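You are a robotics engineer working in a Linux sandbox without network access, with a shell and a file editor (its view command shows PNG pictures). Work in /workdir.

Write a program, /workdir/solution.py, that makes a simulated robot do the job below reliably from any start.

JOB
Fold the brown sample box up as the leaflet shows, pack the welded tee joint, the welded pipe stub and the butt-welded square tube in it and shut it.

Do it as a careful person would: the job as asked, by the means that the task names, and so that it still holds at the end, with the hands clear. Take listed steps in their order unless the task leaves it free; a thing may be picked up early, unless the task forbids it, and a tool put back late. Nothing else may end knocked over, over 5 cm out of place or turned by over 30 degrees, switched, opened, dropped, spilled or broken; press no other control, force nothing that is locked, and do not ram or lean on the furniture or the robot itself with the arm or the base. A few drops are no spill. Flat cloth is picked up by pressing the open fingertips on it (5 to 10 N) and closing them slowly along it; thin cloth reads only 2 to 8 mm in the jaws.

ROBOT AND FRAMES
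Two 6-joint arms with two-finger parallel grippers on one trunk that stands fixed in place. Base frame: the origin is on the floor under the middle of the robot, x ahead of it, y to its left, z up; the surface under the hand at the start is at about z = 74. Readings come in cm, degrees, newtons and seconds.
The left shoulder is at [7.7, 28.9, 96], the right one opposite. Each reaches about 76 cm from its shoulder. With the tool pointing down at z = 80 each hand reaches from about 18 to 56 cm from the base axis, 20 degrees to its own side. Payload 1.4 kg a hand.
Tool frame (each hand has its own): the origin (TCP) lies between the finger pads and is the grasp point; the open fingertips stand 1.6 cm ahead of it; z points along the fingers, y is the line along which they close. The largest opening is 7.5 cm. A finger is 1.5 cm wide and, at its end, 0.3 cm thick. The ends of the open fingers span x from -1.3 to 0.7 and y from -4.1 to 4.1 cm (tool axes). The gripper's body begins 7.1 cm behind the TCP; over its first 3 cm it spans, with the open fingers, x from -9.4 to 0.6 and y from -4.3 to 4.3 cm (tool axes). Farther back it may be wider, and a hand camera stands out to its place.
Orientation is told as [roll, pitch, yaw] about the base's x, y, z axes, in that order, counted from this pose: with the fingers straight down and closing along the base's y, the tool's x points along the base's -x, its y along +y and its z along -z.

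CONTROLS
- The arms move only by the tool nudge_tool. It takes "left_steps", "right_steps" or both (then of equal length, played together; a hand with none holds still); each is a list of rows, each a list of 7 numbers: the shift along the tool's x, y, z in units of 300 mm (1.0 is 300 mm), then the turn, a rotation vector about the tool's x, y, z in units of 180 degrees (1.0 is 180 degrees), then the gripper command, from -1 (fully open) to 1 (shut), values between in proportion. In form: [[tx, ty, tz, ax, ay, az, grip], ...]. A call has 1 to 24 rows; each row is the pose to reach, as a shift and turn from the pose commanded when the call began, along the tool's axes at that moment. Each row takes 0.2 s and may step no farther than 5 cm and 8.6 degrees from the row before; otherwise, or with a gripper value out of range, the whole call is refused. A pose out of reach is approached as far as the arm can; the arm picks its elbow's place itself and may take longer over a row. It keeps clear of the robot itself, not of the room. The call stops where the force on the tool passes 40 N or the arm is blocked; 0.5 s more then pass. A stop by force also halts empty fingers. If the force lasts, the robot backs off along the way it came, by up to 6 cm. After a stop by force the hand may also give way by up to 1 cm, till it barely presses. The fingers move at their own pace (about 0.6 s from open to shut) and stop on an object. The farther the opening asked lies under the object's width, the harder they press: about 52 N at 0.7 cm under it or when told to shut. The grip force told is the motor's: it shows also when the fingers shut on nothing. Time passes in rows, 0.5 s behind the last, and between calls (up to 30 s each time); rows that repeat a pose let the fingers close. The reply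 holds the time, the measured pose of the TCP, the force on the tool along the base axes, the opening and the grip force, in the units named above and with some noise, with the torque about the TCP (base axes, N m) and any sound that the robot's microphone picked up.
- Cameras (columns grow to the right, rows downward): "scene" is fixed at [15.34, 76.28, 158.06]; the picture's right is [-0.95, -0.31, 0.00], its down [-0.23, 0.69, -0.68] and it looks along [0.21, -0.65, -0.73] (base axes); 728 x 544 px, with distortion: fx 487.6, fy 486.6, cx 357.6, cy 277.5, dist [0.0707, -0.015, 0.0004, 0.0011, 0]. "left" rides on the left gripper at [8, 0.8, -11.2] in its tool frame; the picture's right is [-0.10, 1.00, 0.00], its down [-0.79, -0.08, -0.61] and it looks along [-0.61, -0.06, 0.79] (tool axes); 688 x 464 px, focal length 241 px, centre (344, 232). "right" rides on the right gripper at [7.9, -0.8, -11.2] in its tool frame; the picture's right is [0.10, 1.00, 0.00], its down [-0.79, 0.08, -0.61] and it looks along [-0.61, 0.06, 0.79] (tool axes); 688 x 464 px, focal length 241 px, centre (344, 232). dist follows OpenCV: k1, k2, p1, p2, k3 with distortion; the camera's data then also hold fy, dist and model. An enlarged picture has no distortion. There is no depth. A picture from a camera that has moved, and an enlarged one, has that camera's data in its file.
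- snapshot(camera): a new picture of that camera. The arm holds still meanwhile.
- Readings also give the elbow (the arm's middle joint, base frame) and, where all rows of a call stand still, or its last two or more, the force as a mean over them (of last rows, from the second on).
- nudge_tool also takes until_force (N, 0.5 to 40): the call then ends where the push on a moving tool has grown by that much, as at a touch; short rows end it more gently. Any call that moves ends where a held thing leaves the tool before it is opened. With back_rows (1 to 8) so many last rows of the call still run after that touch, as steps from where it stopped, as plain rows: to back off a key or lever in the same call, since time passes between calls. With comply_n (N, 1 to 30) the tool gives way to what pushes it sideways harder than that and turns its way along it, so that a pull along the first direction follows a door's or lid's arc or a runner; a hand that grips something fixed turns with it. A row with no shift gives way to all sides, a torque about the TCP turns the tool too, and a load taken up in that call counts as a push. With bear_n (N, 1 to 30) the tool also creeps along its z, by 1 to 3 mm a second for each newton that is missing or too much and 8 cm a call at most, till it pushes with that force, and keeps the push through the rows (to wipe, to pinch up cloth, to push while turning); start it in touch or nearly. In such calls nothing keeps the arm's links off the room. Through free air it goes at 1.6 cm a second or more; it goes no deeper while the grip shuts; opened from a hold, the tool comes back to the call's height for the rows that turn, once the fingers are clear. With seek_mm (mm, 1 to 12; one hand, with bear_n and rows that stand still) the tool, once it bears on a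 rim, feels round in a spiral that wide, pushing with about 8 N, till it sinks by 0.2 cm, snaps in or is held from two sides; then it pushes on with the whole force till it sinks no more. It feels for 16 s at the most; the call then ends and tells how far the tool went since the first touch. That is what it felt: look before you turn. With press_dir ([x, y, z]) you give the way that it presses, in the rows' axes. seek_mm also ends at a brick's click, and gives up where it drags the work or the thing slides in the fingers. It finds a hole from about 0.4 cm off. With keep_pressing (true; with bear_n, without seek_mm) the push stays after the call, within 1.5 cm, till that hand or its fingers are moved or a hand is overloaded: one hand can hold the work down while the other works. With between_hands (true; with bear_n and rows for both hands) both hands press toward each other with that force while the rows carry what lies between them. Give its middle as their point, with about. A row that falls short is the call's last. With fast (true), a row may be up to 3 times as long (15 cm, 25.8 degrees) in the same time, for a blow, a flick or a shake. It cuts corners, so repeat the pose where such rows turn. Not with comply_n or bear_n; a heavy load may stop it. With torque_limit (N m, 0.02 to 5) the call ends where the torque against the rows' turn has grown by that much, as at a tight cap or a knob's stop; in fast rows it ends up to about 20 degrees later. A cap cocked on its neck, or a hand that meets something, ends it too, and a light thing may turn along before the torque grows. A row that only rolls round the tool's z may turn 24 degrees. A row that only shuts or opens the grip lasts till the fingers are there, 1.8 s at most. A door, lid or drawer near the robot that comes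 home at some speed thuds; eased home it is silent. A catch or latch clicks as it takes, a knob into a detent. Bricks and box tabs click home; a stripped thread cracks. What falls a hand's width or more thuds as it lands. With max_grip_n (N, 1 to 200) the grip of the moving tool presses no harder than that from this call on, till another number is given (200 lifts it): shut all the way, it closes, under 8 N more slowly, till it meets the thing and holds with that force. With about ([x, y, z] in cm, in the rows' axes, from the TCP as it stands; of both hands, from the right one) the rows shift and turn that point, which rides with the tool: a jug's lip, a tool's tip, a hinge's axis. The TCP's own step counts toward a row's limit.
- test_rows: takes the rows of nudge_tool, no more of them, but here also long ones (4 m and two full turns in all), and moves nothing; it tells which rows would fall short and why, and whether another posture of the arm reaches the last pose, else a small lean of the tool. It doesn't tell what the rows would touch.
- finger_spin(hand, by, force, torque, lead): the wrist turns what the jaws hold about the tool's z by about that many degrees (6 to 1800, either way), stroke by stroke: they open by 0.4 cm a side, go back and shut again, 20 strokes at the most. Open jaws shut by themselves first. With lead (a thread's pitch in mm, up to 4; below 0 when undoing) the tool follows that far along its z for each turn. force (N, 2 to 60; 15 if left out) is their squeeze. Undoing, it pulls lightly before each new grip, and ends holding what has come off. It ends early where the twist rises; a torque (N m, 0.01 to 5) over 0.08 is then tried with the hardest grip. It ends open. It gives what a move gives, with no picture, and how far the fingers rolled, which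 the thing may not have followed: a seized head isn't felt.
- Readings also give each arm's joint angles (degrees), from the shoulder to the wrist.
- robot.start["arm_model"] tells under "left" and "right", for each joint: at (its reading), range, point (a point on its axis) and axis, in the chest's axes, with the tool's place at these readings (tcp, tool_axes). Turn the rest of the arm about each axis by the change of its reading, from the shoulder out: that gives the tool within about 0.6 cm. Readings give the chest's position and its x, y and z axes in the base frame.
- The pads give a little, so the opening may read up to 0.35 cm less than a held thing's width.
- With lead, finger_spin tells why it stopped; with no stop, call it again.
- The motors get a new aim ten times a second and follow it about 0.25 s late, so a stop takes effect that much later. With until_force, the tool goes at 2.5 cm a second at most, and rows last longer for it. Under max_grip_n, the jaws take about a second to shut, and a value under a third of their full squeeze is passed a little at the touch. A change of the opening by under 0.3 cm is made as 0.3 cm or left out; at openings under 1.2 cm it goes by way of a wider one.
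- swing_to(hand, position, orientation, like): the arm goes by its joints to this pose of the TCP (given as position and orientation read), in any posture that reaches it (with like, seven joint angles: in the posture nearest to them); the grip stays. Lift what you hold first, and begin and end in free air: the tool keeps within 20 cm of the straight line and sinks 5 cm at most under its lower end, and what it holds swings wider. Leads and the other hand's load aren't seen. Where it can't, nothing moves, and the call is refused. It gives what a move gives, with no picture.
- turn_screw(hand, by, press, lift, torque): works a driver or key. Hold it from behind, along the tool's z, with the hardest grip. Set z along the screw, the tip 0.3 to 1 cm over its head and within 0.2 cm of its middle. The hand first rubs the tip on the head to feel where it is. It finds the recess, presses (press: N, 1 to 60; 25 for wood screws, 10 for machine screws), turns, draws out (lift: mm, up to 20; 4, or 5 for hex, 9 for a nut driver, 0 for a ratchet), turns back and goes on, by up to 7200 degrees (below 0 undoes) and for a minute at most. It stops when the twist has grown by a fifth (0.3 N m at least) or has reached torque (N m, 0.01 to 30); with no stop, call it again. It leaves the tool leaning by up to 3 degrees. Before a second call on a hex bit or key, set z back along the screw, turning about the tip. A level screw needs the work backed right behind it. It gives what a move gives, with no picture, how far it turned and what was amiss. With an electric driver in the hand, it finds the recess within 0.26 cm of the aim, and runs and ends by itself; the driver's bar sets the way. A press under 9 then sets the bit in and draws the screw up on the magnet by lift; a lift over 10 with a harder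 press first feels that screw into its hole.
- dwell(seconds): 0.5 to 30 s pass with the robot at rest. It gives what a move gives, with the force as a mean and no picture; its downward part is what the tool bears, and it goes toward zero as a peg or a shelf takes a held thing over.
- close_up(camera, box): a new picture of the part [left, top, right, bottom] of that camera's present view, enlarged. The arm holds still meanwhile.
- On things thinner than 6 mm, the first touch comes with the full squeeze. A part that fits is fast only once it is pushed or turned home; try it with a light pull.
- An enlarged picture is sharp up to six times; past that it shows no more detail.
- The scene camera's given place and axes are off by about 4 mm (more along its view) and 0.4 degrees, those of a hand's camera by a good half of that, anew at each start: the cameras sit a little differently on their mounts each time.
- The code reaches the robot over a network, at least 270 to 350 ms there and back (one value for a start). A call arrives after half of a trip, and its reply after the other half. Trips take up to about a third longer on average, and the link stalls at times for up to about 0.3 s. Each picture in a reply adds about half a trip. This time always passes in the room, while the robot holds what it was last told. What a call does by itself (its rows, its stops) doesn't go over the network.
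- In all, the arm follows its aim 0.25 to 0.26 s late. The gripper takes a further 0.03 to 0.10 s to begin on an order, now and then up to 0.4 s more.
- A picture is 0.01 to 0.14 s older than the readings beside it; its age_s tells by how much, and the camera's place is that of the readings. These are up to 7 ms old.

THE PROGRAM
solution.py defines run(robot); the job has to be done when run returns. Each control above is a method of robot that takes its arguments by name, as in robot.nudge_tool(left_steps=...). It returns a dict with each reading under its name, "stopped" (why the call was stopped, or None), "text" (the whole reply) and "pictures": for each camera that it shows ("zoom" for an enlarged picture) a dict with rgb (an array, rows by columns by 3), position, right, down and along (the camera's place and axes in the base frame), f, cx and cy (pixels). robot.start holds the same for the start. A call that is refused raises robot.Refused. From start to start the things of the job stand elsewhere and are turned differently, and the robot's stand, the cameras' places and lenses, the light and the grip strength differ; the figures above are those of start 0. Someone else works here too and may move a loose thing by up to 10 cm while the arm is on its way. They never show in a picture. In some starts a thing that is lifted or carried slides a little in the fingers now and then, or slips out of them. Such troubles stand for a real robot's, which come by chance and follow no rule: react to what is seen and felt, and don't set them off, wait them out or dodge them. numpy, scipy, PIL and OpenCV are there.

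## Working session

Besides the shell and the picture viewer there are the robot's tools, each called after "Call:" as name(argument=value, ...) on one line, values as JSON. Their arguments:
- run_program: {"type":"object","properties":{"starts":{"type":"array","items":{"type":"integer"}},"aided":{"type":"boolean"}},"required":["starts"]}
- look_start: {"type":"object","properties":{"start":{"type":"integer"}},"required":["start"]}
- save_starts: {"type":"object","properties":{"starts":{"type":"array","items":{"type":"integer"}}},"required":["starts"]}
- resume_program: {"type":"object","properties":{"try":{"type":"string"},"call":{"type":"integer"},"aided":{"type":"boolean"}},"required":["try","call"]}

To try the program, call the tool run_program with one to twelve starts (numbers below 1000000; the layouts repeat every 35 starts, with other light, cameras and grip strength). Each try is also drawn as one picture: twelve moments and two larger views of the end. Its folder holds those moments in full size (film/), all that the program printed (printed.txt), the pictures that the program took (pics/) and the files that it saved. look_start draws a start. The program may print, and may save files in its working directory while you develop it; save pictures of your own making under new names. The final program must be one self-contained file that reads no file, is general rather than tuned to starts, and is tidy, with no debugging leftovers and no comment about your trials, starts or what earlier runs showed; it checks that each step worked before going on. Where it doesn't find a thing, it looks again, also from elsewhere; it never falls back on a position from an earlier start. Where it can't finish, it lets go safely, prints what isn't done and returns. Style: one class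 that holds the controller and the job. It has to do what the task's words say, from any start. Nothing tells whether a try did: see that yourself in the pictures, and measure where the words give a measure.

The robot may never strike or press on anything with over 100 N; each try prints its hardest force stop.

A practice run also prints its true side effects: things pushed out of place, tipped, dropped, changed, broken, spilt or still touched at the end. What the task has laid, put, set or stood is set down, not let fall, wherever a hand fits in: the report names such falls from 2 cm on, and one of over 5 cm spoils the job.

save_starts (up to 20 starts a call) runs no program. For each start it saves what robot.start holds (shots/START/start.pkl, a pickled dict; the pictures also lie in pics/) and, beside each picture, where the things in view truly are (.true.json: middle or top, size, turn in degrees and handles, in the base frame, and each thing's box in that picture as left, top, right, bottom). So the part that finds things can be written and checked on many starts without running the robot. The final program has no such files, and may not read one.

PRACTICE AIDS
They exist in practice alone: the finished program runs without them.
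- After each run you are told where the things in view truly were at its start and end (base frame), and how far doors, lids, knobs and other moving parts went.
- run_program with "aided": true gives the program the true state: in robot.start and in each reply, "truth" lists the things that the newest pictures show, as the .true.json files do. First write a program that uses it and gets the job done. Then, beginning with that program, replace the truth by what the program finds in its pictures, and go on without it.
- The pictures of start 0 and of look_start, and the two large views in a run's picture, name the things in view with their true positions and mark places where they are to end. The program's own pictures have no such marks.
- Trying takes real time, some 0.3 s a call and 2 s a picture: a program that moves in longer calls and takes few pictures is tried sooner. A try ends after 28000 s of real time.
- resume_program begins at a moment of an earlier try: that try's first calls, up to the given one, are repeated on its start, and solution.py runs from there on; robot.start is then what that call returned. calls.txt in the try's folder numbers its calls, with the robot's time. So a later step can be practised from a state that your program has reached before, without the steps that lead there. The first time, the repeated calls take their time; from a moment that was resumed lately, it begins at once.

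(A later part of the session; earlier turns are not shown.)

```bash
cd /workdir; cat src/a_head.py src/b_arm.py
```

```text
"""Fold a flat mailer box, pack three welded samples in it and shut it.

Lengths are in cm, angles in degrees, forces in N. The box's own axes are u
(from its left side to its right side) and v (from its front towards the lid).
"""
from itertools import product
from types import SimpleNamespace

import cv2
import numpy as np
from scipy.ndimage import distance_transform_edt, gaussian_filter, map_coordinates, maximum_filter
from scipy.spatial.transform import Rotation

HANDS = ('left', 'right')
OTHER = {'left': 'right', 'right': 'left'}
SIGN = {'left': 1, 'right': -1}
X, Y, Z = np.eye(3)
DOWN = np.diag([-1., 1., -1.])            # tool axes at roll, pitch and yaw 0
TIP = np.array([0, 0, 1.6])               # fingertips in the tool frame
PAD = np.array([-.3, 0, 1.6])             # middle of their ends
OPEN = 7.5
TABLE, CARD = 74., .3
PLAN_CORNER, PLAN_SIZE = (5, -55), (80, 130)               # the part of the bench that is mapped

UPPER_ARM, FOREARM = 26.4, np.hypot(24.5, 6)
JOINT_RANGE = np.array([[-148, 173], [-88, 118], [2, 175], [-88, 88], [2, 178], [-118, 118.]])
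PARKED = {'left': (-85, -20, 100, 80, 90, 0), 'right': (0, -20, 100, 80, 90, 0)}
HULL = np.array([[-.3, 3, 1, 1], [-.3, -3, 1, 1], [0, 3.2, -8.4, 1.4], [0, -3.2, -8.4, 1.4],
                 [-8.3, 3.2, -8, 1.6], [-8.3, -3.2, -8, 1.6], [8.6, 0, -12, 2.4],
                 [-4.4, 0, -16.6, 4.5]])                   # balls (x, y, z, radius) round a hand
JOINT_STIFFNESS = np.array([80, 80, 80, 10, 10, 10.])      # N m per radian


def vec(*values):
    return np.array(values, float)


def unit(v):
    return np.asarray(v, float) / np.linalg.norm(v)


def cos(angle):
    return np.cos(np.radians(angle))


def sin(angle):
    return np.sin(np.radians(angle))


def tan(angle):
    return np.tan(np.radians(angle))


def atan2(y, x):
    return np.degrees(np.arctan2(y, x))


def wrap(angle, period=360):
    return (angle + period / 2) % period - period / 2


def rot(axis, angle=1.):
    """Rotation by the vector axis * angle."""
    return cv2.Rodrigues(np.radians(np.asarray(axis, float) * angle))[0]


def rotvec(R):
    return Rotation.from_matrix(R).as_rotvec(degrees=True)


def tool_axes(z, x):
    """Tool orientation with the fingers along z and the camera towards x."""
    z = unit(z)
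    x = unit(x - (x @ z) * z)
    return np.stack([x, np.cross(z, x), z], 1)


def steps(a, b, size):
    """Evenly spaced values after a, up to and with b."""
    return np.linspace(a, b, int(abs(b - a) / size) + 2)[1:]


def through(*corners, size=8):
    """Tuples that lead from corner to corner, with no value changing by more than `size`."""
    corners = np.array(corners, float)
    return [a + (b - a) * t for a, b in zip(corners, corners[1:])
            for t in steps(0, 1, size / max(size, abs(b - a).max()))]


def blank_panels():
    """The die cut: name -> (parent, point on the crease, outward direction, outline)."""
    def both(half):
        return half + [(-u, v) for u, v in half[::-1]]

    def flip(outline, su, sv=1):
        return [(su * u, sv * v) for u, v in outline]

    side = [(10.15, -8.45), (15.45, -8.45), (15.45, 8.45), (10.15, 8.45)]
    ear = [(10.5, 8.32), (15.3, 8.32), (15.3, 12.3), (14.35, 14.3), (10.5, 14.3)]
    wing = [(9.7, 14.5), (10.7, 14.8), (11.55, 15.4), (12.4, 16.3), (13.25, 17.6),
            (14.2, 19.6), (14.2, 27.9), (9.7, 29.55)]
    panels = {
        'base': (None, (0, 0), (0, 0), both([(10.15, -8.65), (10.15, 8.65)])),
        'front wall': ('base', (0, -8.65), (0, -1), both([(10.2, -14.), (10.2, -8.65)])),
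        'wall top': ('front wall', (0, -13.96), (0, -1), both([(9.85, -14.64), (9.85, -13.96)])),
        'inner wall': ('wall top', (0, -14.64), (0, -1), both([(9.6, -19.8), (9.85, -14.64)])),
        'back wall': ('base', (0, 8.65), (0, 1), both([(10.2, 8.65), (10.2, 14.)])),
        'lid': ('back wall', (0, 13.96), (0, 1), both([(9.7, 13.96), (9.7, 30.28)])),
        'lid flap': ('lid', (0, 30.28), (0, 1), both([(9.15, 30.28), (8.1, 34.8)]))}
    for name, su in (('left', -1), ('right', 1)):
        panels[f'{name} side'] = ('base', (su * 10.15, 0), (su, 0), flip(side, su))
        for end, sv in (('front', -1), ('back', 1)):
            panels[f'{name} {end} ear'] = (f'{name} side', (su * 12.9, sv * 8.32), (0, sv),
                                           flip(ear, su, sv))
        panels[f'{name} lid wing'] = ('lid', (su * 9.7, 23.7), (su, 0), flip(wing, su))
    return panels


def prism(outline, height):
    return np.array([(x, y, z) for x, y in outline for z in (0, height)])


def slab(length, width, height):
    return prism(product((-length / 2, length / 2), (-width / 2, width / 2)), height)


# The samples as convex pieces, lying along x.
SAMPLES = {'tee joint': [slab(7, 4.4, .5), slab(7, .5, 2.7)],
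           'pipe stub': [slab(4.6, 4.6, .5), prism([(1.5 * cos(a), 1.5 * sin(a)) for a in range(0, 360, 30)], 2.7)],
           'square tube': [slab(8, 2.5, 2.5)]}
GRIP_WIDTH = {'tee joint': .45, 'pipe stub': 2.9, 'square tube': 2.4}
LANES = {'tee joint': -5.7, 'pipe stub': 0, 'square tube': 5.7}        # where they lie in the box (u)
PANELS = blank_panels()
NAMES = list(PANELS)
PARENTS = np.array([NAMES.index(PANELS[name][0] or name) for name in NAMES])
# Flaps that are taken by their edge: their length, and where along the crease that can be done.
FLAPS = {'left side': (5.3, (-5, 0, 5)), 'right side': (5.3, (-5, 0, 5)),
         'left lid wing': (4.5, (-1.5, 1.5)), 'right lid wing': (4.5, (-1.5, 1.5)),
         'lid flap': (4.52, (-3, 0, 3)), 'wall top': (5.84, (3.3,))}

# The way of the finger that rolls the front in: its tip's distance inside the front crease and
# height over it, the tool's angle, the opening, and the push inward and down.
ROLL = [(0, 9.3, 72, 4.5, 2.5, 0), (1.3, 9.2, 72, 5, 3, 1), (2.5, 8.6, 72, 5, 3, 3), (3.2, 7.8, 72, 5.2, 3, 4),
        (3.4, 6.8, 72, 5.2, 1, 6), (3.4, 5.8, 74, 5, 0, 7), (3.3, 4.8, 78, 4.6, 0, 8), (3.1, 3.6, 84, 4, 0, 8),
        (3, 2.4, 90, 3.6, 0, 8), (2.9, 1.3, 92, 3.5, 0, 6)]

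# Layout of the estimated state: each arm's errors (6 joints, foot, camera mount),
# the scene camera's error, the box (x, y, yaw) and the angle of every crease.
ARM = {'left': np.arange(15), 'right': np.arange(15, 30)}
SCENE = np.arange(30, 36)
BOX = np.arange(36, 39)
CREASE = {name: 39 + i for i, name in enumerate(NAMES[1:])}
STATES = 39 + len(CREASE)


class Trouble(Exception):
    """An attempt at a step has to be given up."""


class BoxPacker:
    """The controller and the job."""

    def __init__(self, robot):
        self.robot = robot
        self.reply = start = robot.start
        self.command = {h: self.reading(h) for h in HANDS}
        self.jaws = {h: OPEN for h in HANDS}
        self.scene = {**start['pictures']['scene'], 'name': 'scene'}
        self.mount = {}
        for h in HANDS:
            p, R = self.command[h]
            picture = start['pictures'][h]
            self.mount[h] = (R.T @ (picture['position'] - p), R.T @ self.camera_axes(picture))
        self.state = np.zeros(STATES)
        spread = np.full(STATES, .2)
        for h in HANDS:
            spread[ARM[h]] = [.7, .7, .7, 4, 2.5, 2.5, 1.8, .8, .8, .2, .2, .2, .25, .25, .25]
        spread[SCENE] = [.4, .4, .4, .35, .35, .35]
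        self.covariance = np.diag(spread ** 2)
        self.bench_edge, self.bench_end, self.room = 15, -55, np.full(PLAN_SIZE, 50.)
        self.parts, self.packed, self.load = {}, set(), None
        self.clicks, self.task = 0, 'find the box'
        self.borders = [self.border(name) for name in NAMES]
        self.edges = self.edge_samples()
        self.carried_by = np.array([[self.hangs_on(a, b) for b in CREASE] for a in NAMES])

    # ------------------------------------------------------------------ kinematics

    @staticmethod
    def joints_for(hand, p, R):
        """Joint angles for tool poses, and how much reach is to spare."""
        s = SIGN[hand]
        x, y, z = np.moveaxis(p - R @ vec(4.4, 0, 16.63) - vec(6, 30 * s, 96), -1, 0)
        azimuth = atan2(y, x)
        ahead = cos(azimuth)[..., None] * R[..., 0, :] + sin(azimuth)[..., None] * R[..., 1, :]
        aside = cos(azimuth)[..., None] * R[..., 1, :] - sin(azimuth)[..., None] * R[..., 0, :]
        pitch = atan2(ahead[..., 2], -R[..., 2, 2])
        sideways = atan2(aside[..., 2], np.hypot(ahead[..., 2], R[..., 2, 2]))
        out, up = np.hypot(x, y) - 2 - 7.4 * sin(pitch), z + 7.4 * cos(pitch)
        span = np.hypot(out, up)
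        bend = np.degrees(np.arccos(np.clip(
            (span ** 2 - UPPER_ARM ** 2 - FOREARM ** 2) / (2 * UPPER_ARM * FOREARM), -1, 1)))
        shoulder = atan2(out, up) - atan2(FOREARM * sin(bend), UPPER_ARM + FOREARM * cos(bend))
        elbow = bend + atan2(6, 24.5)
        raised = cos(pitch) * R[..., 2, 0] - sin(pitch) * ahead[..., 0]
        roll = atan2(-cos(sideways) * aside[..., 0] - sin(sideways) * raised,
                     -cos(pitch) * ahead[..., 0] - sin(pitch) * R[..., 2, 0])
        q = np.stack([-s * azimuth, shoulder, elbow, 180 - pitch - shoulder - elbow,
                      90 + s * sideways, s * roll], -1)
        return q, UPPER_ARM + FOREARM - span

    @staticmethod
    def pose_for(hand, q):
        """Tool position and axes at these joint angles, with the joints' axes and places."""
        s = SIGN[hand]
        heading = rot(Z, -s * q[0])
        foot = vec(6, 30 * s, 96)
        shoulder = foot + 2 * heading[:, 0]
        elbow = shoulder + heading @ rot(Y, q[1]) @ (UPPER_ARM * Z)
        knuckle = elbow + heading @ rot(Y, q[1] + q[2] - 90) @ vec(24.5, 0, 6)
        link = heading @ rot(Y, q[1] + q[2] + q[3] - 180)
        wrist = knuckle - 7.4 * link[:, 2]
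        R = link @ rot(X, s * (q[4] - 90)) @ rot(Z, s * q[5]) @ DOWN
        axes = np.array([-s * Z, *[heading[:, 1]] * 3, s * link[:, 0], -s * R[:, 2]])
        places = np.array([foot, shoulder, elbow, knuckle, wrist, wrist])
        return wrist + 4.4 * R[:, 0] + 16.63 * R[:, 2], R, axes, places

    def reading(self, hand):
        angles = self.reply[f'{hand}_orientation']
        return (np.array(self.reply[f'{hand}_position']),
                Rotation.from_euler('xyz', angles, degrees=True).as_matrix() @ DOWN)

    def truly(self, hand, p, R, state=None):
        """Where the tool really is when it reads p and R."""
        errors = (self.state if state is None else state)[ARM[hand]]
        p, R, axes, places = self.pose_for(hand, self.joints_for(hand, p, R)[0] + errors[:6])
        return p + errors[6:9], R, axes, places + errors[6:9]

    def tool(self, hand):
        return self.truly(hand, *self.reading(hand))[:2]

    def point(self, hand, at=TIP):
        p, R = self.tool(hand)
        return p + R @ at

    def width(self, hand):
        return self.reply[f'{hand}_gripper_width']

    def aim(self, hand, point, R, at=TIP, push=None):
        """The command that puts the tool's point `at` on `point`, pushing with force `push`."""
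        errors = self.state[ARM[hand]]
        q, spare = self.joints_for(hand, point - R @ at - errors[6:9], R)
        if spare < 0:
            raise Trouble(f'the {hand} hand cannot reach {point.round()}')
        if push is not None:
            _, _, axes, places = self.pose_for(hand, q)
            torques = np.cross(axes, (point - errors[6:9] - places) / 100) @ push
            lead = np.degrees(torques / JOINT_STIFFNESS)
            offset = np.linalg.norm(self.pose_for(hand, q + lead)[0] - self.pose_for(hand, q)[0])
            q = q + lead * min(1, 9.2 / max(offset, 1))
        return self.pose_for(hand, q - errors[:6])[:2]

    def freedom(self, hand, p, R):
        """How far (degrees) a command is from the nearest joint limit."""
        q, spare = self.joints_for(hand, p, R)
        return min((q - JOINT_RANGE[:, 0]).min(), (JOINT_RANGE[:, 1] - q).min(), 8 * spare)

    def ease(self, hand, points, R, but=None):
        """Room (degrees; a cm counts four) that the arm has with its fingertips at these poses."""
        errors = self.state[ARM[hand]]
        p = points - R @ PAD
        q, spare = self.joints_for(hand, p - errors[6:9], R)
        q = q - errors[:6]
        joints = np.minimum(q - JOINT_RANGE[:, 0], JOINT_RANGE[:, 1] - q).min(-1)
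        balls = p[..., None, :] + HULL[:, :3] @ np.swapaxes(R, -1, -2)
        room = self.clearance(balls, but) - HULL[:, 3]
        bench = balls[..., 2:, 2] - HULL[2:, 3] - TABLE
        footing = np.where(points[..., 2] < TABLE + .5, points[..., 0] - self.bench_edge - 1, 9)
        return np.min([joints, 8 * spare, 4 * room.min(-1), 4 * bench.min(-1), 4 * footing], 0)

    def clearance(self, points, but=None):
        """Distance from the robot's own platform, the wall, and what stands or lies on the bench."""
        x, y, z = np.moveaxis(points, -1, 0)
        platform = np.hypot(np.maximum(x - 15, 0), np.maximum(abs(z - 89) - 3, 0))
        standing = map_coordinates(self.room, [x - PLAN_CORNER[0], y - PLAN_CORNER[1]], order=1, mode='nearest')
        lying = [np.maximum(np.hypot(x - part.centre[0], y - part.centre[1]) - 3.5, z - TABLE - 2)
                 for part in self.parts.values() if part is not but]
        return np.min([platform, y - self.bench_end, standing + .2 * (z - TABLE), *lying], 0)

    def body(self, hand, p, R, width):
        """Balls (x, y, z, radius) that cover the hand, then the arm."""
        balls = [(x, side * (width / 2 + (1.6 - z) * .12), z, r) for side in (-1, 1)
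                 for z, xs, r in ((1., (-.3,), .5), (-.2, (-1.2, 0), .6),
                                  (-1.6, (-2.3, -1.2, -.1), .75), (-3.1, (-3.4, -1.8, -.2), .9),
                                  (-4.7, (-4.7, -2.5, -.3), 1.05),
                                  (-6.3, (-8.3, -6.3, -4.3, -2.3, -.3), 1.2)) for x in xs]
        balls += [(x, y, -8.6, 1.5) for x in (-8, -4.4, -.8) for y in (-3, 0, 3)]
        balls += [(-4.4, 0, z, 3.3) for z in (-11, -14, -17)] + [(-8.8, 0, -11, 2)]
        balls += [(x, 0, -12, .9) for x in (0, 2, 4, 6)] + [(8.6, 0, -12, 2.4)]
        balls = np.array(balls)
        p, R, axes, (_, shoulder, elbow, knuckle, wrist, _) = self.truly(hand, p, R)
        balls[:, :3] = balls[:, :3] @ R.T + p
        out = SIGN[hand] * axes[4]
        ahead = rot(axes[1], atan2(6, 24.5)) @ unit(knuckle - elbow)
        arm = [(*(wrist + 6 * out), 4.4), (*(.6 * knuckle + .4 * wrist + 4.5 * out), 4.)]
        arm += [(*(knuckle - back * ahead), 4.2) for back in (0, 6, 12, 18, 24.5)]
        arm += [(*(shoulder + (elbow - shoulder) * t), 4.5) for t in (1, .8, .55, .3)]
        return np.vstack([balls, arm])

    @staticmethod
    def gap(a, b):
        return (np.linalg.norm(a[:, None, :3] - b[None, :, :3], axis=2)
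                - a[:, None, 3] - b[None, :, 3]).min()

    # ------------------------------------------------------------------ motion

    def call(self, name, **arguments):
        reply = getattr(self.robot, name)(**arguments)
        if 'left_position' in reply:
            self.reply = reply
            self.clicks += str(reply.get('heard')).count('click')
        return reply

    def rows(self, hand, way, step, turn):
        """Cut a way of (position, axes[, opening]) commands into short rows."""
        rows = []
        (p0, R0), w0 = self.command[hand], self.jaws[hand]
        for p, R, *opening in way:
            w = opening[0] if opening else w0
            spin = rotvec(R0.T @ R)
            n = max(1, int(np.ceil(max(np.linalg.norm(p - p0) / step,
                                       np.linalg.norm(spin) / turn) - 1e-6)))
            rows += [(p0 + (p - p0) * t, R0 @ rot(spin, t), w0 + (w - w0) * t)
                     for t in np.arange(1, n + 1) / n]
            p0, R0, w0 = p, R, w
        return rows

    def move(self, ways, step=3., turn=7., hold=0, **options):
        """Play one way for each hand named. Returns why it was stopped, or None."""
        rows = {h: self.rows(h, way, step, turn) for h, way in ways.items()}
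        n = max(map(len, rows.values())) + hold
        rows = {h: r + r[-1:] * (n - len(r)) for h, r in rows.items()}
        for first in range(0, n, 24):
            arguments = dict(options)
            for h in rows:
                p0, R0 = self.command[h]
                arguments[f'{h}_steps'] = [
                    [*(R0.T @ (p - p0) / 30).tolist(), *(rotvec(R0.T @ R) / 180).tolist(),
                     float(np.clip(1 - 2 * w / OPEN, -1, 1))]
                    for p, R, w in rows[h][first:first + 24]]
            reply = self.call('nudge_tool', **arguments)
            for h in rows:
                *self.command[h], self.jaws[h] = rows[h][first:first + 24][-1]
            stopped = reply['stopped'] or ('out of reach' if 'out of reach' in reply['text'] else None)
            if stopped:
                rest = {h: [self.command[h]] for h in HANDS}
                self.command = {h: self.reading(h) for h in HANDS}
                if 'held thing left' not in stopped:
                    return stopped
                row = first + int(stopped.split('row ')[1].split()[0]) - 1
                rest.update({h: r[row:] for h, r in rows.items()})
                return self.move(rest, max(step, 3), max(turn, 7), **options)
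        return None

    def set_jaws(self, hand, width, hold=3, **options):
        return self.move({hand: [(*self.command[hand], width)]}, hold=hold, **options)

    def park(self, hand):
        goal = self.pose_for(hand, PARKED[hand])[:2]
        if np.linalg.norm(self.command[hand][0] - goal[0]) > 3:
            self.travel(hand, goal, OPEN)

    def route(self, hand, goal, detour, floor):
        """Commands that rise, pass over the box and the samples with even joint moves, and come down."""
        tops = [self.rim()] + [SAMPLES['square tube'][0] @ rot(Z, part.yaw).T + vec(*part.centre, TABLE)
                               for part in self.parts.values()]
        tops = np.vstack(tops)

        def rise(pose):
            balls = self.body(hand, *pose, OPEN)[:-6]
            near = np.linalg.norm(balls[:, None, :2] - tops[:, :2], axis=2) < balls[:, 3:] + 5
            below = np.maximum(np.where(near, tops[:, 2], 0).max(1) + 2.8, TABLE + floor)
            return max(0, (below + balls[:, 3] - balls[:, 2]).max())

        def joints(pose, lift):
            q = self.joints_for(hand, pose[0] + lift * Z, pose[1])[0]
            return np.clip(q, JOINT_RANGE[:, 0] + 2, JOINT_RANGE[:, 1] - 2)

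        a, b = (joints(pose, rise(pose)) for pose in (self.command[hand], goal))
        span = (abs(b - a) + 3 * np.abs(detour)) * [1.4, 1, 1, 1, 1, 1]
        poses = [self.pose_for(hand, a + (b - a) * t + np.multiply(detour, sin(180 * t)))[:2]
                 for t in np.linspace(0, 1, 2 + int(span.max() / 7))]
        lifts = maximum_filter([rise(pose) for pose in poses], 3)
        return [self.pose_for(hand, joints(pose, lift))[:2] for pose, lift in zip(poses, lifts)] + [goal]

    def travel(self, hand, goal, width=None, floor=6):
        """Go to the command `goal` by the route that keeps clearest of the other arm and the room."""
        other = self.body(OTHER[hand], *self.reading(OTHER[hand]), self.width(OTHER[hand]))
        routes = []
        for out, back in ((0, 0), (0, 15), (20, 0), (20, 15), (-15, 15), (35, 25)):
            route = self.route(hand, goal, (-out, -back, back, 0, 0, 0), floor)
            bodies = [self.body(hand, *pose, OPEN) for pose in route[1:-2]]
            gaps = [min(self.gap(b, other) - 1, (self.clearance(b[:-4, :3]) - b[:-4, 3]).min()) for b in bodies]
            routes.append((np.square(np.minimum(np.array(gaps) - 1, 0)).sum() + len(routes), route))
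            if routes[-1][0] < len(routes) + 1:
                break
        first, *rest = min(routes, key=lambda route: route[0])[1]
        width = self.jaws[hand] if width is None else width
        if self.move({hand: [first] + [(*pose, width) for pose in rest]}, step=4.5, turn=8.4, hold=1):
            raise Trouble(f'the {hand} arm was stopped on its way')
        p, R = self.reading(hand)
        if np.linalg.norm(p - goal[0]) > 2 or np.linalg.norm(rotvec(R.T @ goal[1])) > 5:
            self.command[hand] = p, R
            self.move({hand: [goal]}, hold=1)

    def settle(self, hand, goal):
        """Take out what the soft joints leave between the command and the reading."""
        p, R = self.reading(hand)
        command = self.command[hand]
        self.move({hand: [(command[0] + goal[0] - p, goal[1] @ R.T @ command[1])]}, hold=1)
```

```bash
cd /workdir; cat src/e_fold.py src/f_plan.py
```

```text
    # ------------------------------------------------------------------ folding one flap

    def flap(self, name, offset, camera):
        """A flap seen from a place along its crease; the hand's camera is on side `camera`."""
        parent, (u, v), (du, dv), _ = PANELS[name]
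        turns, shifts = self.frames()
        R, t = turns[NAMES.index(parent)], shifts[NAMES.index(parent)]
        out, up = R @ vec(du, dv, 0), R[:, 2]
        back = camera * np.cross(out, up)

        def way(angle):
            return out * cos(angle) + up * sin(angle)

        def axes(angle, lean=0):
            return tool_axes(-way(angle) * cos(lean) - back * sin(lean), back)

        def pad(width):
            """End of the outer pad (width > 0) or the inner one (width < 0)."""
            return TIP + Y * np.sign(axes(90)[:, 1] @ out) * width / 2 - .3 * X

        return SimpleNamespace(name=name, hinge=R @ vec(u, v, 0) + t + offset * back, out=out, up=up,
                               length=FLAPS.get(name, [0])[0], back=back, way=way, axes=axes, pad=pad)

    def touch_down(self, hand, point, R, at, push, load_at=None):
        """Come down gently on a surface and bear on it."""
        self.move({hand: [self.aim(hand, point - .4 * Z, R, at)]}, step=.5, hold=1)
        load_at = at if load_at is None else load_at
        landed = self.point(hand, load_at)
        self.move({hand: [self.aim(hand, landed, R, load_at, -push * Z)]}, step=1, hold=1)

    def straddle(self, hand, flap, angle, inset, push):
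        """Bear on the card `inset` behind a crease, with the other finger beyond the flap's edge."""
        outside = flap.length * cos(angle) + .65
        width, R = min(OPEN, outside + inset), flap.axes(86)
        start = flap.hinge + outside * flap.out - CARD / 2 * Z
        above = self.aim(hand, start + (1.5 + flap.length * sin(angle)) * Z, R, flap.pad(width))
        near = self.aim(hand, start + 1.3 * Z, R, flap.pad(width))
        self.move({hand: [(*above, width), above, near]}, step=1.5, hold=1)
        self.settle(hand, near)
        self.touch_down(hand, start, R, flap.pad(width), push, flap.pad(-width * .6))
        return width, self.point(hand, flap.pad(-width))

    def break_crease(self, hand, flap, angle, inset, roll=34, push=22):
        """Bend a low flap up: one finger bears down behind the crease, the other lifts the edge."""
        width, pivot = self.straddle(hand, flap, angle, inset, push)
        reach, force = flap.length * cos(angle), -Z * push - 5 * flap.out
        self.move({hand: [(*self.aim(hand, pivot + .2 * w * flap.out, flap.axes(86), flap.pad(-.6 * w), force), w)
                          for w in (width, reach - .1)]}, hold=5, max_grip_n=12.5)
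        width = self.width(hand)
        self.note('closed', hand)
        pivot = self.point(hand, flap.pad(-width))
        way = [(*self.aim(hand, pivot, flap.axes(90 + a), flap.pad(-width + a / 130),
                          force * np.interp(a, [14, 40], [1, .7])), reach - .5)
               for a in np.linspace(-4, roll, 8)]
        way.append(self.aim(hand, pivot, flap.axes(90 + roll), flap.pad(-width), force / 2))
        self.move({hand: way}, turn=8)
        self.note('rolled', hand)
        pivot, width = self.point(hand, flap.pad(-self.width(hand))), min(OPEN, width + 1)
        self.move({hand: [(*self.aim(hand, pivot, flap.axes(90 + roll / 2), flap.pad(-width), -2 * Z), width),
                          self.aim(hand, pivot + 6 * Z, flap.axes(90), flap.pad(-width))]}, max_grip_n=200)

    def grab(self, hand, flap, angle, push=18):
        """Shut the jaws on a half-raised flap, which stands it up. Returns how deep it is held."""
        width, pivot = self.straddle(hand, flap, angle, .6, push)
        R, along, across = flap.axes(87), flap.way(87), flap.way(-3)

        def edge(a):
            return flap.hinge + flap.length * flap.way(a) + CARD / 2 * flap.way(a - 90)

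        lap = edge(angle)[2] - TABLE
        contact = min(CARD + lap * np.tan(np.radians(87 - angle)), flap.length)
        flex = pivot - (edge(angle) - lap * along + across * (.65 - width))
        way = [(*self.command[hand], width)]
        for w in np.r_[steps(width - .65, contact, .4), steps(contact, .6, .3), 0]:
            a = max(angle, 87 - atan2(max(w - CARD, 0), lap))
            share = np.interp(a, [30, 65], [1, .3])
            pad = edge(a) - lap * along - across * w + share * flex
            way.append((*self.aim(hand, pad, R, flap.pad(-w), -Z * push * share), w))
        self.move({hand: way}, hold=3, max_grip_n=200)
        self.note('grabbed', hand, lap)
        return lap

    def swing(self, hand, flap, lap, angles):
        """Turn a flap that is held `lap` deep about its crease."""
        self.move({hand: [self.aim(hand, flap.hinge + (flap.length - lap) * flap.way(a),
                                   flap.axes(a), flap.pad(0), -3 * Z) for a in angles]}, turn=5, hold=1)

    def press_over(self, hand, flap, angle, wait, goal=170, roll=30, push=20):
        """Over-fold a raised flap: one finger holds the card down, the other closes over the flap."""
        width, pivot = self.straddle(hand, flap, angle, flap.length + .4, push)
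        shut = (width - flap.length * cos(angle) - .65) * sin(goal) / sin(goal - roll) + .1
        way = [(-3, width)] + [(a, width - a / roll) for a in steps(0, roll, 4)]
        way += [(roll, w) for w in steps(width - 1, shut, .4)] + [(roll, shut)] * 3
        way = [(*self.aim(hand, pivot, flap.axes(90 + a), flap.pad(-w + a / 130),
                          -push * Z - flap.out * np.interp(w, [shut, 3, 5], [2, 4, 1])), w) for a, w in way]
        self.move({hand: way}, turn=4, max_grip_n=25)
        self.call('dwell', seconds=wait)
        self.note('over', hand)
        self.move({hand: [(*self.aim(hand, pivot + rise * Z, flap.axes(90 + a), flap.pad(-w), -force * Z), w)
                          for a, w, rise, force in ((roll, width - 1.5, 0, push * .6), (0, width - 1, 0, 2),
                                                    (0, width - 1, flap.length + 2, 0))]},
                  step=1.5, max_grip_n=200)

    def let_go(self, hand, width=3., back=5.):
        self.set_jaws(hand, width, hold=2)
        p, R = self.tool(hand)
        self.move({hand: [self.aim(hand, p - back * R[:, 2], R, 0 * TIP)]})

    # ------------------------------------------------------------------ holding the work down

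    def hold_down(self, hand, spot, R, push, width=0):
        """Bear down with the fingertips at `spot` (u, v, height over the base), and stay there."""
        at = TIP + X * (.3 if R[2, 0] < 0 else -.9)
        self.approach(hand, self.aim(hand, self.on('base', *spot[:2], max(7, spot[2] + 2.5)), R, at), width)
        point = self.on('base', *spot)
        self.move({hand: [self.aim(hand, point + 1.5 * Z, R, at)]}, step=1.5, hold=1)
        self.touch_down(hand, point, R, at, push)

    def lift_off(self, hand, up=6):
        p, R = self.tool(hand)
        self.move({hand: [self.aim(hand, p, R, 0 * TIP), self.aim(hand, p + up * Z, R, 0 * TIP)]}, step=2)

    # ------------------------------------------------------------------ pinching and turning

    def bent(self, angles):
        """The state with some creases at other angles."""
        state = self.state.copy()
        state[[CREASE[name] for name in angles]] = list(angles.values())
        return state

    @staticmethod
    def grip(name, uv, out, camera, lean=0):
        """A pinch on a panel at uv, from direction `out`, given in the blank's own axes."""
        out = vec(*out, 0)
        back = camera * np.cross(out, Z)
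        return NAMES.index(name), vec(*uv, 0), tool_axes(-out * cos(lean) - back * sin(lean), back)

    def edge_grip(self, place, lap, lean=0):
        """The pinch on a flap's edge, `lap` deep."""
        name, offset, camera = place
        _, crease, out, _ = PANELS[name]
        spot = vec(*crease) + (FLAPS[name][0] - lap) * vec(*out) + offset * camera * vec(out[1], -out[0])
        return self.grip(name, spot, out, camera, lean)

    def slope(self, place):
        """How steeply a flap's edge stands over its crease."""
        flap = self.flap(*place)
        rise = self.gripped(self.edge_grip(place, 0))[0] - flap.hinge
        return atan2(rise[2], np.sign(rise @ flap.out) * np.linalg.norm(rise[:2]))

    def holds_card(self, hand):
        return .12 < self.width(hand) < .9

    def gripped(self, grip, state=None):
        """Place of the fingertips and tool axes for a pinch."""
        panel, spot, axes = grip
        turns, shifts = self.frames(state)
        return turns[panel] @ spot + shifts[panel], turns[panel] @ axes

    def pinch(self, hand, grip, angles, width=4.):
        """Come down over a standing panel and shut the fingers, bringing creases to `angles`."""
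        def ends():
            return self.gripped(grip)[0], *self.gripped(grip, self.bent(angles))

        here, there, R = ends()
        self.approach(hand, self.aim(hand, here - 5.5 * R[:, 2], R, PAD), width)
        here, there, R = ends()
        self.move({hand: [self.aim(hand, here - back * R[:, 2], R, PAD) for back in (3.5, 0)]}, step=1.5, hold=1)
        self.move({hand: [(*self.aim(hand, here + (there - here) * t, R, PAD), width * (1 - t))
                          for t in steps(0, 1, .2)]}, hold=3)
        self.note('pinched', hand)
        if not self.holds_card(hand):
            raise Trouble(f'the {NAMES[grip[0]]} was missed')

    def carry(self, hand, grip, states, push=1.5):
        """Take the box through these states by a pinched panel, bearing down on the bench."""
        self.move({hand: [self.aim(hand, *self.gripped(grip, state), PAD, -push * Z)
                          for state in states]}, turn=6, hold=1)

    # ------------------------------------------------------------------ choosing how and where

    def displaced(self, places, points, axes=None):
        """Points (and tool axes) that ride with the box, if it stood at each of `places`."""
        x, y, yaw = self.state[BOX]
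        turns = Rotation.from_euler('z', places[:, 2:] - yaw, degrees=True).as_matrix()
        points = (points - vec(x, y, 0)) @ np.swapaxes(turns, 1, 2) + places[:, None] * [1, 1, 0]
        return points if axes is None else (points, turns[:, None] @ axes)

    def free_places(self):
        """Places (x, y, yaw) to which the box can be slid without meeting anything."""
        here = self.state[BOX]
        places = np.stack(np.meshgrid(np.arange(30, 51, 1.5), np.arange(-2, 29, 3),
                                      np.arange(-28, 36, 7)), -1).reshape(-1, 3)
        places[:, 2] = here[2] + wrap(places[:, 2] - here[2], 180)
        rim = self.rim()

        def room(places):
            points = self.displaced(places, rim)
            return np.array([self.clearance(points).min(1), points[..., 0].mean(1) - self.bench_edge - 4])

        needed = np.minimum(room(here[None]) - .2, 1.5)
        free = [(room(here + (places - here) * t) >= needed).all(0) for t in (.25, .5, .75, 1)]
        return places[np.all(free, 0)]

    def rate(self, option, places):
        """Score of a way of doing a step, for each place of the box."""
        points, axes = (np.array(part) for part in zip(*option.poses))
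        ease = self.ease(option.hand, *self.displaced(places, points, axes), getattr(option, 'part', None)).min(1)
        return np.interp(ease, [-200, 8, 16], [-200, 8, 9]) - option.cost

    def bodies(self, option, place):
        """The arm's balls at the poses of each stage in which the two hands work side by side."""
        def body(point, axes):
            point, axes = self.displaced(place[None], point[None], axes[None])
            return self.body(option.hand, *self.aim(option.hand, point[0, 0], axes[0, 0], PAD), 3)

        return [np.vstack([body(*pose) for pose in stage]) for stage in option.stages]

    def best(self, places, costs, role, helper=None):
        """The best (score, place, way, way of the other hand); the two arms have to keep apart."""
        ways, aids = list(role()), list(helper()) if helper else []
        scores = np.array([self.rate(way, places) for way in ways])
        aid_scores = np.array([self.rate(aid, places) for aid in aids] or [np.full(len(places), 9)])
        bounds = np.minimum(scores, aid_scores.max(0)) - costs
        order = np.dstack(np.unravel_index(np.argsort(-bounds, axis=None), bounds.shape))[0]
        i, k = order[0]
        best = (bounds[i, k] - 100 * bool(aids), places[k], ways[i],
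                aids[aid_scores[:, k].argmax()] if aids else None)
        for i, k in order[:120 if aids else 0]:
            if bounds[i, k] <= best[0] or scores[i, k] < 0:
                break
            working = self.bodies(ways[i], places[k])
            for j in np.argsort(-aid_scores[:, k]):
                score = min(scores[i, k], aid_scores[j, k])
                if score - costs[k] <= best[0] or score < 0:
                    break
                gap = min(map(self.gap, working, self.bodies(aids[j], places[k])))
                score = min(score, 2.5 * gap) - costs[k]
                if score > best[0]:
                    best = (score, places[k], ways[i], aids[j])
        return best

    def choose(self, role, helper=None):
        """The best of the ways that `role` and `helper` list; the box is slid to where they go well."""
        for _ in range(3):
            here = self.state[BOX]
            places = np.vstack([here, self.free_places()])
            effort = np.linalg.norm((places - here) * [1, 1, .3], axis=1)
            score, place, *_ = self.best(places, 3 * (effort > 0) + .15 * effort, role, helper)
            self.note('choose', None, score, place)
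            if np.array_equal(place, here):
                break
            self.slide_box(place)
        score, _, way, aid = self.best(self.state[BOX][None], [0], role, helper)
        self.note('chose', None, way.hand, str(way.tag), str(aid and aid.tag), score)
        if score + way.cost < -1:
            raise Trouble('the box cannot be brought within reach')
        for hand in HANDS if helper else [OTHER[way.hand]]:
            self.park(hand)
        return (way, aid) if helper else way

    def ways_to_hold(self, hand, v, leans):
        """Ways to bear on the base at v, with the fingers pointing so many degrees towards the lid."""
        base = self.frames()[0][0]
        for camera, aside, lean in product((-1, 1), (-20, -10, 0, 10, 20), leans):
            R = tool_axes(base @ vec(tan(aside), tan(lean), -1), camera * base @ X)
            u = 2 * camera + aside / 10
            poses = [(self.on('base', u, v, height), R) for height in (0, 8)]
            yield SimpleNamespace(hand=hand, spot=(u, v, CARD / 2), R=R, poses=poses, stages=[poses[:1]],
                                  cost=abs(aside) / 20, tag=(camera, aside, lean))

    def ways_to_slide(self):
        """Pinches on a raised side; as long as both lie flat, fingertips pressed on the base."""
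        sides = [(name, su) for name, su in (('left side', -1), ('right side', 1)) if self.angle(name) > 45]
        grips = [(self.grip(name, (su * 13.3, v), (su, 0), camera, lean), {name: 88}, abs(lean) / 20 + abs(v) / 10)
                 for (name, su), v, camera, lean in product(sides, (-3, 0, 3), (-1, 1), (-20, 0, 20))]
        grips = grips or [((0, vec(u, v, CARD / 2), tool_axes(-Z, rot(Z, spin) @ X)), {}, abs(u) / 10)
                          for u, v, spin in product((-5, 0, 5), (0, 5), range(0, 360, 45))]
        for hand, (grip, angles, cost) in product(HANDS, grips):
            point, R = self.gripped(grip, self.bent(angles))
            yield SimpleNamespace(hand=hand, grip=grip, angles=angles, cost=cost, poses=[(point, R), (point + 6 * Z, R)])

    def slide_box(self, goal):
        """Slide the box to the place `goal`, or as far towards it as one grip goes."""
        here, ways = self.state[BOX], list(self.ways_to_slide())
        for share in (1, .6, .3):
            places = here + np.linspace(0, share, 12)[:, None] * (goal - here)
            way = max(ways, key=lambda way: self.rate(way, places).min())
            if self.rate(way, places).min() > 1:
                break
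        hand = way.hand
        self.park(OTHER[hand])
        if way.angles:
            self.pinch(hand, way.grip, way.angles)
        else:
            self.hold_down(hand, way.grip[1], way.poses[0][1], 9, OPEN)
        states = np.tile(self.bent(way.angles), (len(places), 1))
        states[:, BOX] = np.linspace(self.state[BOX], places[-1], len(places))
        self.carry(hand, way.grip, states, push=0 if way.angles else 9)
        self.let_go(hand, 4.5 if way.angles else OPEN, 6)
        self.state[BOX] = places[-1]
        self.moved(1.2)
        self.look(hand)
        self.note('slid')
```

```bash
cd /workdir; cat src/g_steps.py src/h_lid.py
```

```text
    # ------------------------------------------------------------------ sides, ears, wings and flap

    def ways_to_lift(self, name, tops):
        """Hands and places for lifting a flap by its edge and turning it to one of `tops`."""
        for hand, offset, camera, top in product(HANDS, FLAPS[name][1], (-1, 1), tops):
            flap = self.flap(name, offset, camera)
            poses = [(flap.hinge + out * flap.out + up * Z, flap.axes(angle)) for out, up, angle in
                     ((2.5, 0, 86), (2.5, 8, 90), (2, 2, 124), (-2, 0, 86), (-2, 8, 90))]
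            poses.append((flap.hinge + (flap.length - 1.5) * flap.way(top), flap.axes(top)))
            yield SimpleNamespace(hand=hand, name=name, place=(name, offset, camera), top=top, poses=poses,
                                  cost=abs(offset) / 10 + (max(tops) - top) / 15, tag=(name, offset, camera, top))

    def loosen(self, hand, place, slope, inset, roll):
        """Work at a crease until its flap's edge stands at `slope`."""
        name, flap = place[0], self.flap(*place)
        self.approach(hand, self.aim(hand, flap.hinge + 2 * flap.out + 7 * Z, flap.axes(90)), OPEN)
        for _ in range(4):
            if self.slope(place) >= slope:
                return
            self.break_crease(hand, self.flap(*place), self.slope(place), inset, roll)
            self.moved(.6, {name: (self.angle(name) + slope, 2 + slope / 2)})
            self.look(hand)
            self.note('broken')
        if self.slope(place) < .7 * slope:
            raise Trouble(f'the {name} does not lift')

    def fold_flap(self, names, upright, tops, wait):
        """Fold the handiest of these flaps so far over, and for so long, that it springs back to upright."""
        way = self.choose(lambda: (way for name in names for way in self.ways_to_lift(name, tops)))
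        hand, name, place, lap = way.hand, way.name, way.place, 1.7
        if self.angle(name) > 48:
            self.pinch(hand, self.edge_grip(place, lap), {name: 87})
        else:
            self.loosen(hand, place, 11.5, 1.2, 34)
            lap = self.grab(hand, self.flap(*place), self.slope(place))
            if not self.holds_card(hand):
                raise Trouble(f'the {name} was missed')
        top = way.top if lap < 3 else min(way.top, 125)
        self.swing(hand, self.flap(*place), lap, steps(87, top, 8))
        self.call('dwell', seconds=wait if way.top == max(tops) else 1); self.note('top', hand)
        self.swing(hand, self.flap(*place), lap, steps(top, 85, 8))
        self.let_go(hand, 6, 5)
        self.moved(1, {name: (.6 * top - 5, 25)})
        self.look(hand); self.note('swung')
        for _ in range(2 if way.top < max(tops) else 0):
            if 48 < self.angle(name) < upright:
                self.press_over(hand, self.flap(*place), self.angle(name), wait)
                self.moved(.7, {name: (upright, 15)})
                self.look(hand); self.note('pressed')

    def fold_ear(self, names, top, wait):
        """Pinch the handiest of these ears from above, and twist it in."""
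        def ways():
            for name, hand, camera, stand in product(names, HANDS, (-1, 1), (80, 87)):
                side, crease, _, _ = PANELS[name]
                su, sv = np.sign(crease)
                grip = self.grip(name, (su * 13.6, sv * 12.3), (su, 0), camera)
                poses = [self.gripped(grip, self.bent({side: stand, name: a})) for a in (self.angle(name), 80, 120, top)]
                yield SimpleNamespace(hand=hand, name=name, grip=grip, angles={side: stand}, cost=(87 - stand) / 10,
                                      poses=poses + [(p + 6 * Z, R) for p, R in poses[:3:2]], tag=(name, camera, stand))

        def twist(start, end, push):
            self.carry(hand, way.grip, [self.bent({**way.angles, name: a}) for a in steps(start, end, 10)], push)

        way = self.choose(ways)
        hand, name = way.hand, way.name
        self.pinch(hand, way.grip, way.angles)
        twist(self.angle(name), top, 5)
        self.call('dwell', seconds=wait); self.note('top', hand)
        twist(top, 95, 3)
        self.let_go(hand, 2.5, 4)
        self.moved(.6, {name: (85, 25), PANELS[name][0]: (self.angle(PANELS[name][0]), 3)})
        self.look(hand); self.note('ear')

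    # ------------------------------------------------------------------ the rolled front

    def front_hand(self):
        return 'right' if cos(self.state[BOX[2]]) > 0 else 'left'

    def curl(self):
        return self.angle('wall top') + self.angle('inner wall')

    def front_edge(self, flap, wall, curl):
        """The outer corner of the front's edge, at these angles of the wall and of what is above it."""
        return flap.hinge + 5.31 * flap.way(wall) + 5.8 * flap.way(wall + curl) + CARD / 2 * flap.way(wall + curl - 90)

    def lift_path(self, place, wall0, curl0):
        """Rows (place, tool axes, point of the tool, opening, push) that lift the front by its edge."""
        flap, path = self.flap('front wall', *place), []
        for wall, curl, lap, tool, width, inward, up in through(
                (wall0, curl0, 1.2, 86, 6, 6, -1), (wall0 + 10, curl0 + 12, 1.2, 68, 6, 6, 1),
                (45, curl0 + 12, 1.5, 68, 5, 4, 0), (88, curl0 + 12, 1.8, 87, 4, 4, 0), size=5):
            tip = self.front_edge(flap, wall, curl) - lap * flap.way(tool)
            tip[2] = max(tip[2], TABLE)
            path.append((tip, flap.axes(tool), flap.pad(width), width, up * Z - inward * flap.out))
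        return path

    def roll_path(self, place, rows):
        """Rows (place, tool axes, point of the tool, opening, push) for the finger that rolls the front in."""
        flap = self.flap('front wall', *place)
        return [(flap.hinge - inside * flap.out + height * Z, flap.axes(tool), flap.pad(-width), width,
                 -inward * flap.out - down * Z) for inside, height, tool, width, inward, down in rows]

    def commands(self, hand, path):
        return [(*self.aim(hand, p, R, at, push), width) for p, R, at, width, push in path]

    @staticmethod
    def poses(path):
        return [(p + R @ (PAD - at), R) for p, R, at, _, _ in path]

    def choose_for_front(self):
        """One hand lifts and rolls the front, while the other holds the base."""
        def ways():
            for place in product((-5, -2.5, 0, 2.5, 5), (-1, 1)):
                lift = self.poses(self.lift_path(place, 0, 4)[::4]) * bool(self.angle('front wall') < 30)
                roll = self.poses(self.roll_path(place, [(-7, 7, 70, 3, 0, 0), *ROLL[::3], (.8, 1, 98, 1, 0, 0)]))
                yield SimpleNamespace(hand=self.front_hand(), place=place, cost=abs(place[0]) / 10, tag=place,
                                      poses=lift + roll + [(p + 6 * Z, R) for p, R in (lift[:1] + roll[::4])],
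                                      stages=[lift[-1:] + roll[1:]])

        return self.choose(ways, lambda: self.ways_to_hold(OTHER[self.front_hand()], 2.5, (-20, -30)))

    def fold_front(self):
        """Raise the front wall, roll its top and the inner wall over, and click the tabs home."""
        if self.angle('front wall') < 30 and self.slope(('wall top', 0, 1)) < 2.5:
            way = self.choose(lambda: self.ways_to_lift('wall top', (90,)))
            self.loosen(way.hand, way.place, 2.5, 1.1, 28)
        way, aid = self.choose_for_front()
        self.hold_down(aid.hand, aid.spot, aid.R, 20); self.note('held', aid.hand); self.mark('held')
        if self.angle('front wall') < 30:
            self.raise_front(way.hand, way.place)
        self.mark('raised')
        self.roll_front(way.hand, way.place)
        self.mark('rolled')
        self.latch_front(way.hand, way.place, aid)

    def raise_front(self, hand, place):
        p, R, at, width, _ = self.lift_path(place, self.angle('front wall'), self.curl())[0]
        self.approach(hand, self.aim(hand, p + 6 * Z, R, at), width)
        path = self.lift_path(place, self.angle('front wall'), self.curl())
        p, R, at, width, _ = path[0]
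        start = p + .8 * self.flap('front wall', *place).out
        near = self.aim(hand, start + 1.3 * Z, R, at)
        self.move({hand: [near]}, step=1.5, hold=1)
        self.settle(hand, near)
        self.touch_down(hand, start, R, at, 2)
        commands = self.commands(hand, path)
        self.move({hand: commands[:1]}, step=.7, hold=2)
        for part in np.array_split(np.arange(1, len(path)), 4):
            self.move({hand: [commands[i] for i in part]}); self.note('lift', hand)
        self.move({hand: [self.aim(hand, p, R, at) for p, R, at, _, _ in path[:-12:-2]]})
        self.lift_off(hand, 5)
        self.moved(.7, {'front wall': (40, 20), 'wall top': (self.angle('wall top') + 5, 5)})
        self.look(hand); self.note('raised')
        if self.angle('front wall') < 30:
            raise Trouble('the front wall did not come up')

    def creep(self, hand, path, limit=(2.5, 2.5, 3.5)):
        """Follow a path row by row, making up for what the soft joints give."""
        lead = np.zeros(3)
        for p, R, at, width, push in path:
            for _ in range(3):
                self.move({hand: [(*self.aim(hand, p + lead, R, at, push), width)]}, step=1, turn=4, hold=1)
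                miss = self.point(hand, at) - p
                lead = np.clip(lead - .7 * miss, np.negative(limit), limit)
                self.note('r', hand, lead)
                if np.linalg.norm(miss) < .7:
                    break

    def roll_front(self, hand, place):
        flap, wall, curl = self.flap('front wall', *place), self.angle('front wall'), self.curl()
        lap = np.interp(wall + curl, [80, 110], [1.7, 2.2])
        tip = self.front_edge(flap, wall, curl) - lap * flap.way(max(wall + curl, 86)) - flap.hinge
        inside, height = -tip @ flap.out, tip[2]
        rows = [(inside - 2.2, height, 72, 3, 0, 0), (inside - .4, height, 72, 3, 0, 0)]
        rows += [(-2.5, 8.9, 72, 4, 1, 0)] * bool(curl < 30) + [row for row in ROLL if row[1] < 5.6 + 4.3 * cos(curl + 5)]
        path = self.roll_path(place, rows)
        self.travel(hand, self.commands(hand, path)[0][:2], 3)
        self.tips = True
        self.creep(hand, path[1:])

    def latch_front(self, hand, place, aid):
        """Squeeze the foot of the rolled wall and ease off, again and again until its tabs click."""
        def squeeze(widths, tool, grip, push):
            foot = flap.hinge + (.15 + 4.5 * tan(tool - 90)) * flap.out + 1.1 * Z
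            self.move({hand: [(*self.aim(hand, foot, flap.axes(tool), flap.pad(w), -push * Z), w) for w in widths]},
                      hold=3, max_grip_n=grip)
            self.note(f'{tool} {grip} {widths[-1]}', hand, str(self.clicks))

        flap = self.flap('front wall', *place)
        for tool in (96, 98, 93, 96):
            squeeze([3.5], 92, 200, 2)
            squeeze([3, 2.5, 2, 1.5, 1, .3], tool, 200, 2)
            for grip in (25, 15, 10, 6):
                squeeze([.3], tool, grip, 8)
            if self.clicks >= 2:
                break
        squeeze([3], 90, 200, 0)
        self.lift_off(aid.hand, 7)
        self.lift_off(hand, 7)
        self.park(aid.hand)
        self.moved(.5, {**{f'{side} side': (88, 2) for side in HANDS}, **{f'{side} front ear': (90, 1) for side in HANDS}})
        if self.clicks:
            self.moved(0, {'front wall': (90, .5), 'wall top': (89, .04), 'inner wall': (91, .04)})
        else:
            self.moved(0, {'front wall': (65, 15), 'wall top': (45, 15), 'inner wall': (55, 15)})
        self.look(hand); self.note('front'); self.tips = False

    # ------------------------------------------------------------------ the back wall and the lid

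    def raise_back(self):
        """Pinch a wing and swing the back wall upright, while the other hand holds the base."""
        def states(wing, walls):
            return [self.bent({'back wall': wall, 'lid': 0, wing: 88}) for wall in walls]

        def ways():
            for (wing, su), (camera, lean) in product((('left lid wing', -1), ('right lid wing', 1)),
                                                      ((1, 25), (1, 40), (-1, -20))):
                grip = self.grip(wing, (su * 12.3, 21), (su, 0), -su * camera, lean)
                poses = [self.gripped(grip, state) for state in states(wing, (self.angle('back wall'), 45, 88))]
                yield SimpleNamespace(hand=OTHER[self.front_hand()], wing=wing, grip=grip, stages=[poses], cost=0,
                                      poses=poses + [(p - 6 * R[:, 2], R) for p, R in poses[:2]], tag=(wing, camera, lean))

        way, aid = self.choose(ways, lambda: self.ways_to_hold(self.front_hand(), 3, (15, 28)))
        hand = way.hand
        self.hold_down(aid.hand, aid.spot, aid.R, 18); self.note('held', aid.hand)
        self.pinch(hand, way.grip, {way.wing: 88})
        self.carry(hand, way.grip, states(way.wing, steps(self.angle('back wall'), 88, 5)), 0); self.note('up', hand)
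        self.call('dwell', seconds=20)
        self.carry(hand, way.grip, states(way.wing, steps(88, 55, 5)), 0); self.note('back', hand)
        self.let_go(hand, 5, 5)
        self.moved(.5, {'back wall': (48, 15), 'lid': (3, 8)})
        self.lift_off(aid.hand, 7)
        self.park(aid.hand)
        self.look(hand); self.note('raised')

    def lid_path(self, place, corners):
        """Rows (place, tool axes, point of the tool, opening, push) for a hand astride the lid's end."""
        crease, path = self.flap('back wall', *place), []
        for wall, lid, below, away, tool, width, push in through(*corners, size=5):
            corner = crease.hinge + 5.31 * crease.way(wall) + 16.32 * crease.way(wall + lid)
            down, normal = (crease.way(max(wall + lid, tool) + turn) for turn in (180, -90))
            path.append((corner + below * down + (CARD / 2 + away) * normal, crease.axes(tool),
                         crease.pad(width), width, -push * normal))
        return path

    def lid_corners(self):
        """The lid's way in two legs: angles of wall and lid, the outer fingertip's distance from the
        lid's end and from its face, the tool's angle, the opening and the push."""
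        wall, lid = self.angle('back wall'), self.angle('lid')
        over = [(wall, lid, -4, 1.5, 90, OPEN, 0), (wall, lid, 2.5, 1.5, 90, OPEN, 0), (wall, lid, 2.5, 0, 90, OPEN, 0),
                (90, max(lid, 0), 3.5, 0, 90, OPEN, 1.5), (90, max(lid, 30), 4, 0, 90, OPEN, 3)]
        home = [over[-1], (90, 54, 4, 0, 86, OPEN, 2), (90, 56, 4, 0, 88, 6.3, 2), (90, 58, 4, 0, 98, 5.5, 2),
                (90, 62, 4, 0, 110, 4.4, 2), (90, 74, 4, 0, 120, 4.3, 2.5), (90, 82, 4, 0, 122, 4.4, 2.5),
                (90, 82, 4, 0, 95, 4.8, 2.5), (90, 84, 4, 0, 85, OPEN, 3), (90, 90, 4, 0, 80, OPEN, 10)]
        return over, home

    def shut_lid(self):
        """Swing the lid over with one finger behind it, while the other finger tucks its flap in.

        At first the other hand stands on the bench before the box, so that it cannot slide."""
        def ways():
            for place in product((-3, 0, 3), (-1, 1)):
                over, home = (self.poses(self.lid_path(place, leg)[::-3]) for leg in self.lid_corners())
                yield SimpleNamespace(hand=OTHER[self.front_hand()], place=place, cost=abs(place[0]) / 6,
                                      poses=over + home, stages=[over], tag=place)

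        def aids():
            base = self.frames()[0][0]
            R = tool_axes(base @ vec(0, tan(33), -1), -base @ Y)
            for u in (-2, 0, 2):
                poses = [(self.on('base', u, -10.7, height), R) for height in (0, 8)]
                yield SimpleNamespace(hand=self.front_hand(), spot=(u, -10.7, -CARD / 2), R=R, poses=poses,
                                      stages=[poses[:1]], cost=abs(u) / 4, tag=u)

        def follow(leg):
            path = self.commands(hand, self.lid_path(way.place, leg))
            for part in np.array_split(np.arange(len(path)), len(leg)):
                self.move({hand: [path[i] for i in part]}, step=1.5); self.note('shut', hand)

        way, aid = self.choose(ways, aids)
        hand = way.hand
        self.hold_down(aid.hand, aid.spot, aid.R, 10, OPEN); self.note('held', aid.hand)
        self.approach(hand, self.commands(hand, self.lid_path(way.place, self.lid_corners()[0]))[0][:2], OPEN)
        over, home = self.lid_corners(); self.tips = True
        follow(over)
        self.lift_off(aid.hand, 1)
        p, R = self.tool(aid.hand)
        self.move({aid.hand: [self.aim(aid.hand, p - 12 * self.frames()[0][0] @ Y + 3 * Z, R, 0 * TIP)]})
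        self.moved(1, {'back wall': (88, 3), 'lid': (over[-1][1], 10)})
        self.look(aid.hand); self.note('looked'); self.mark('over')
        follow(home)
        self.lift_off(hand, 8)
        self.call('dwell', seconds=10)
        self.moved(.7, {'back wall': (88, 10), 'lid': (85, 15), 'lid flap': (88, 3)})
        self.look(aid.hand); self.note('end')
```

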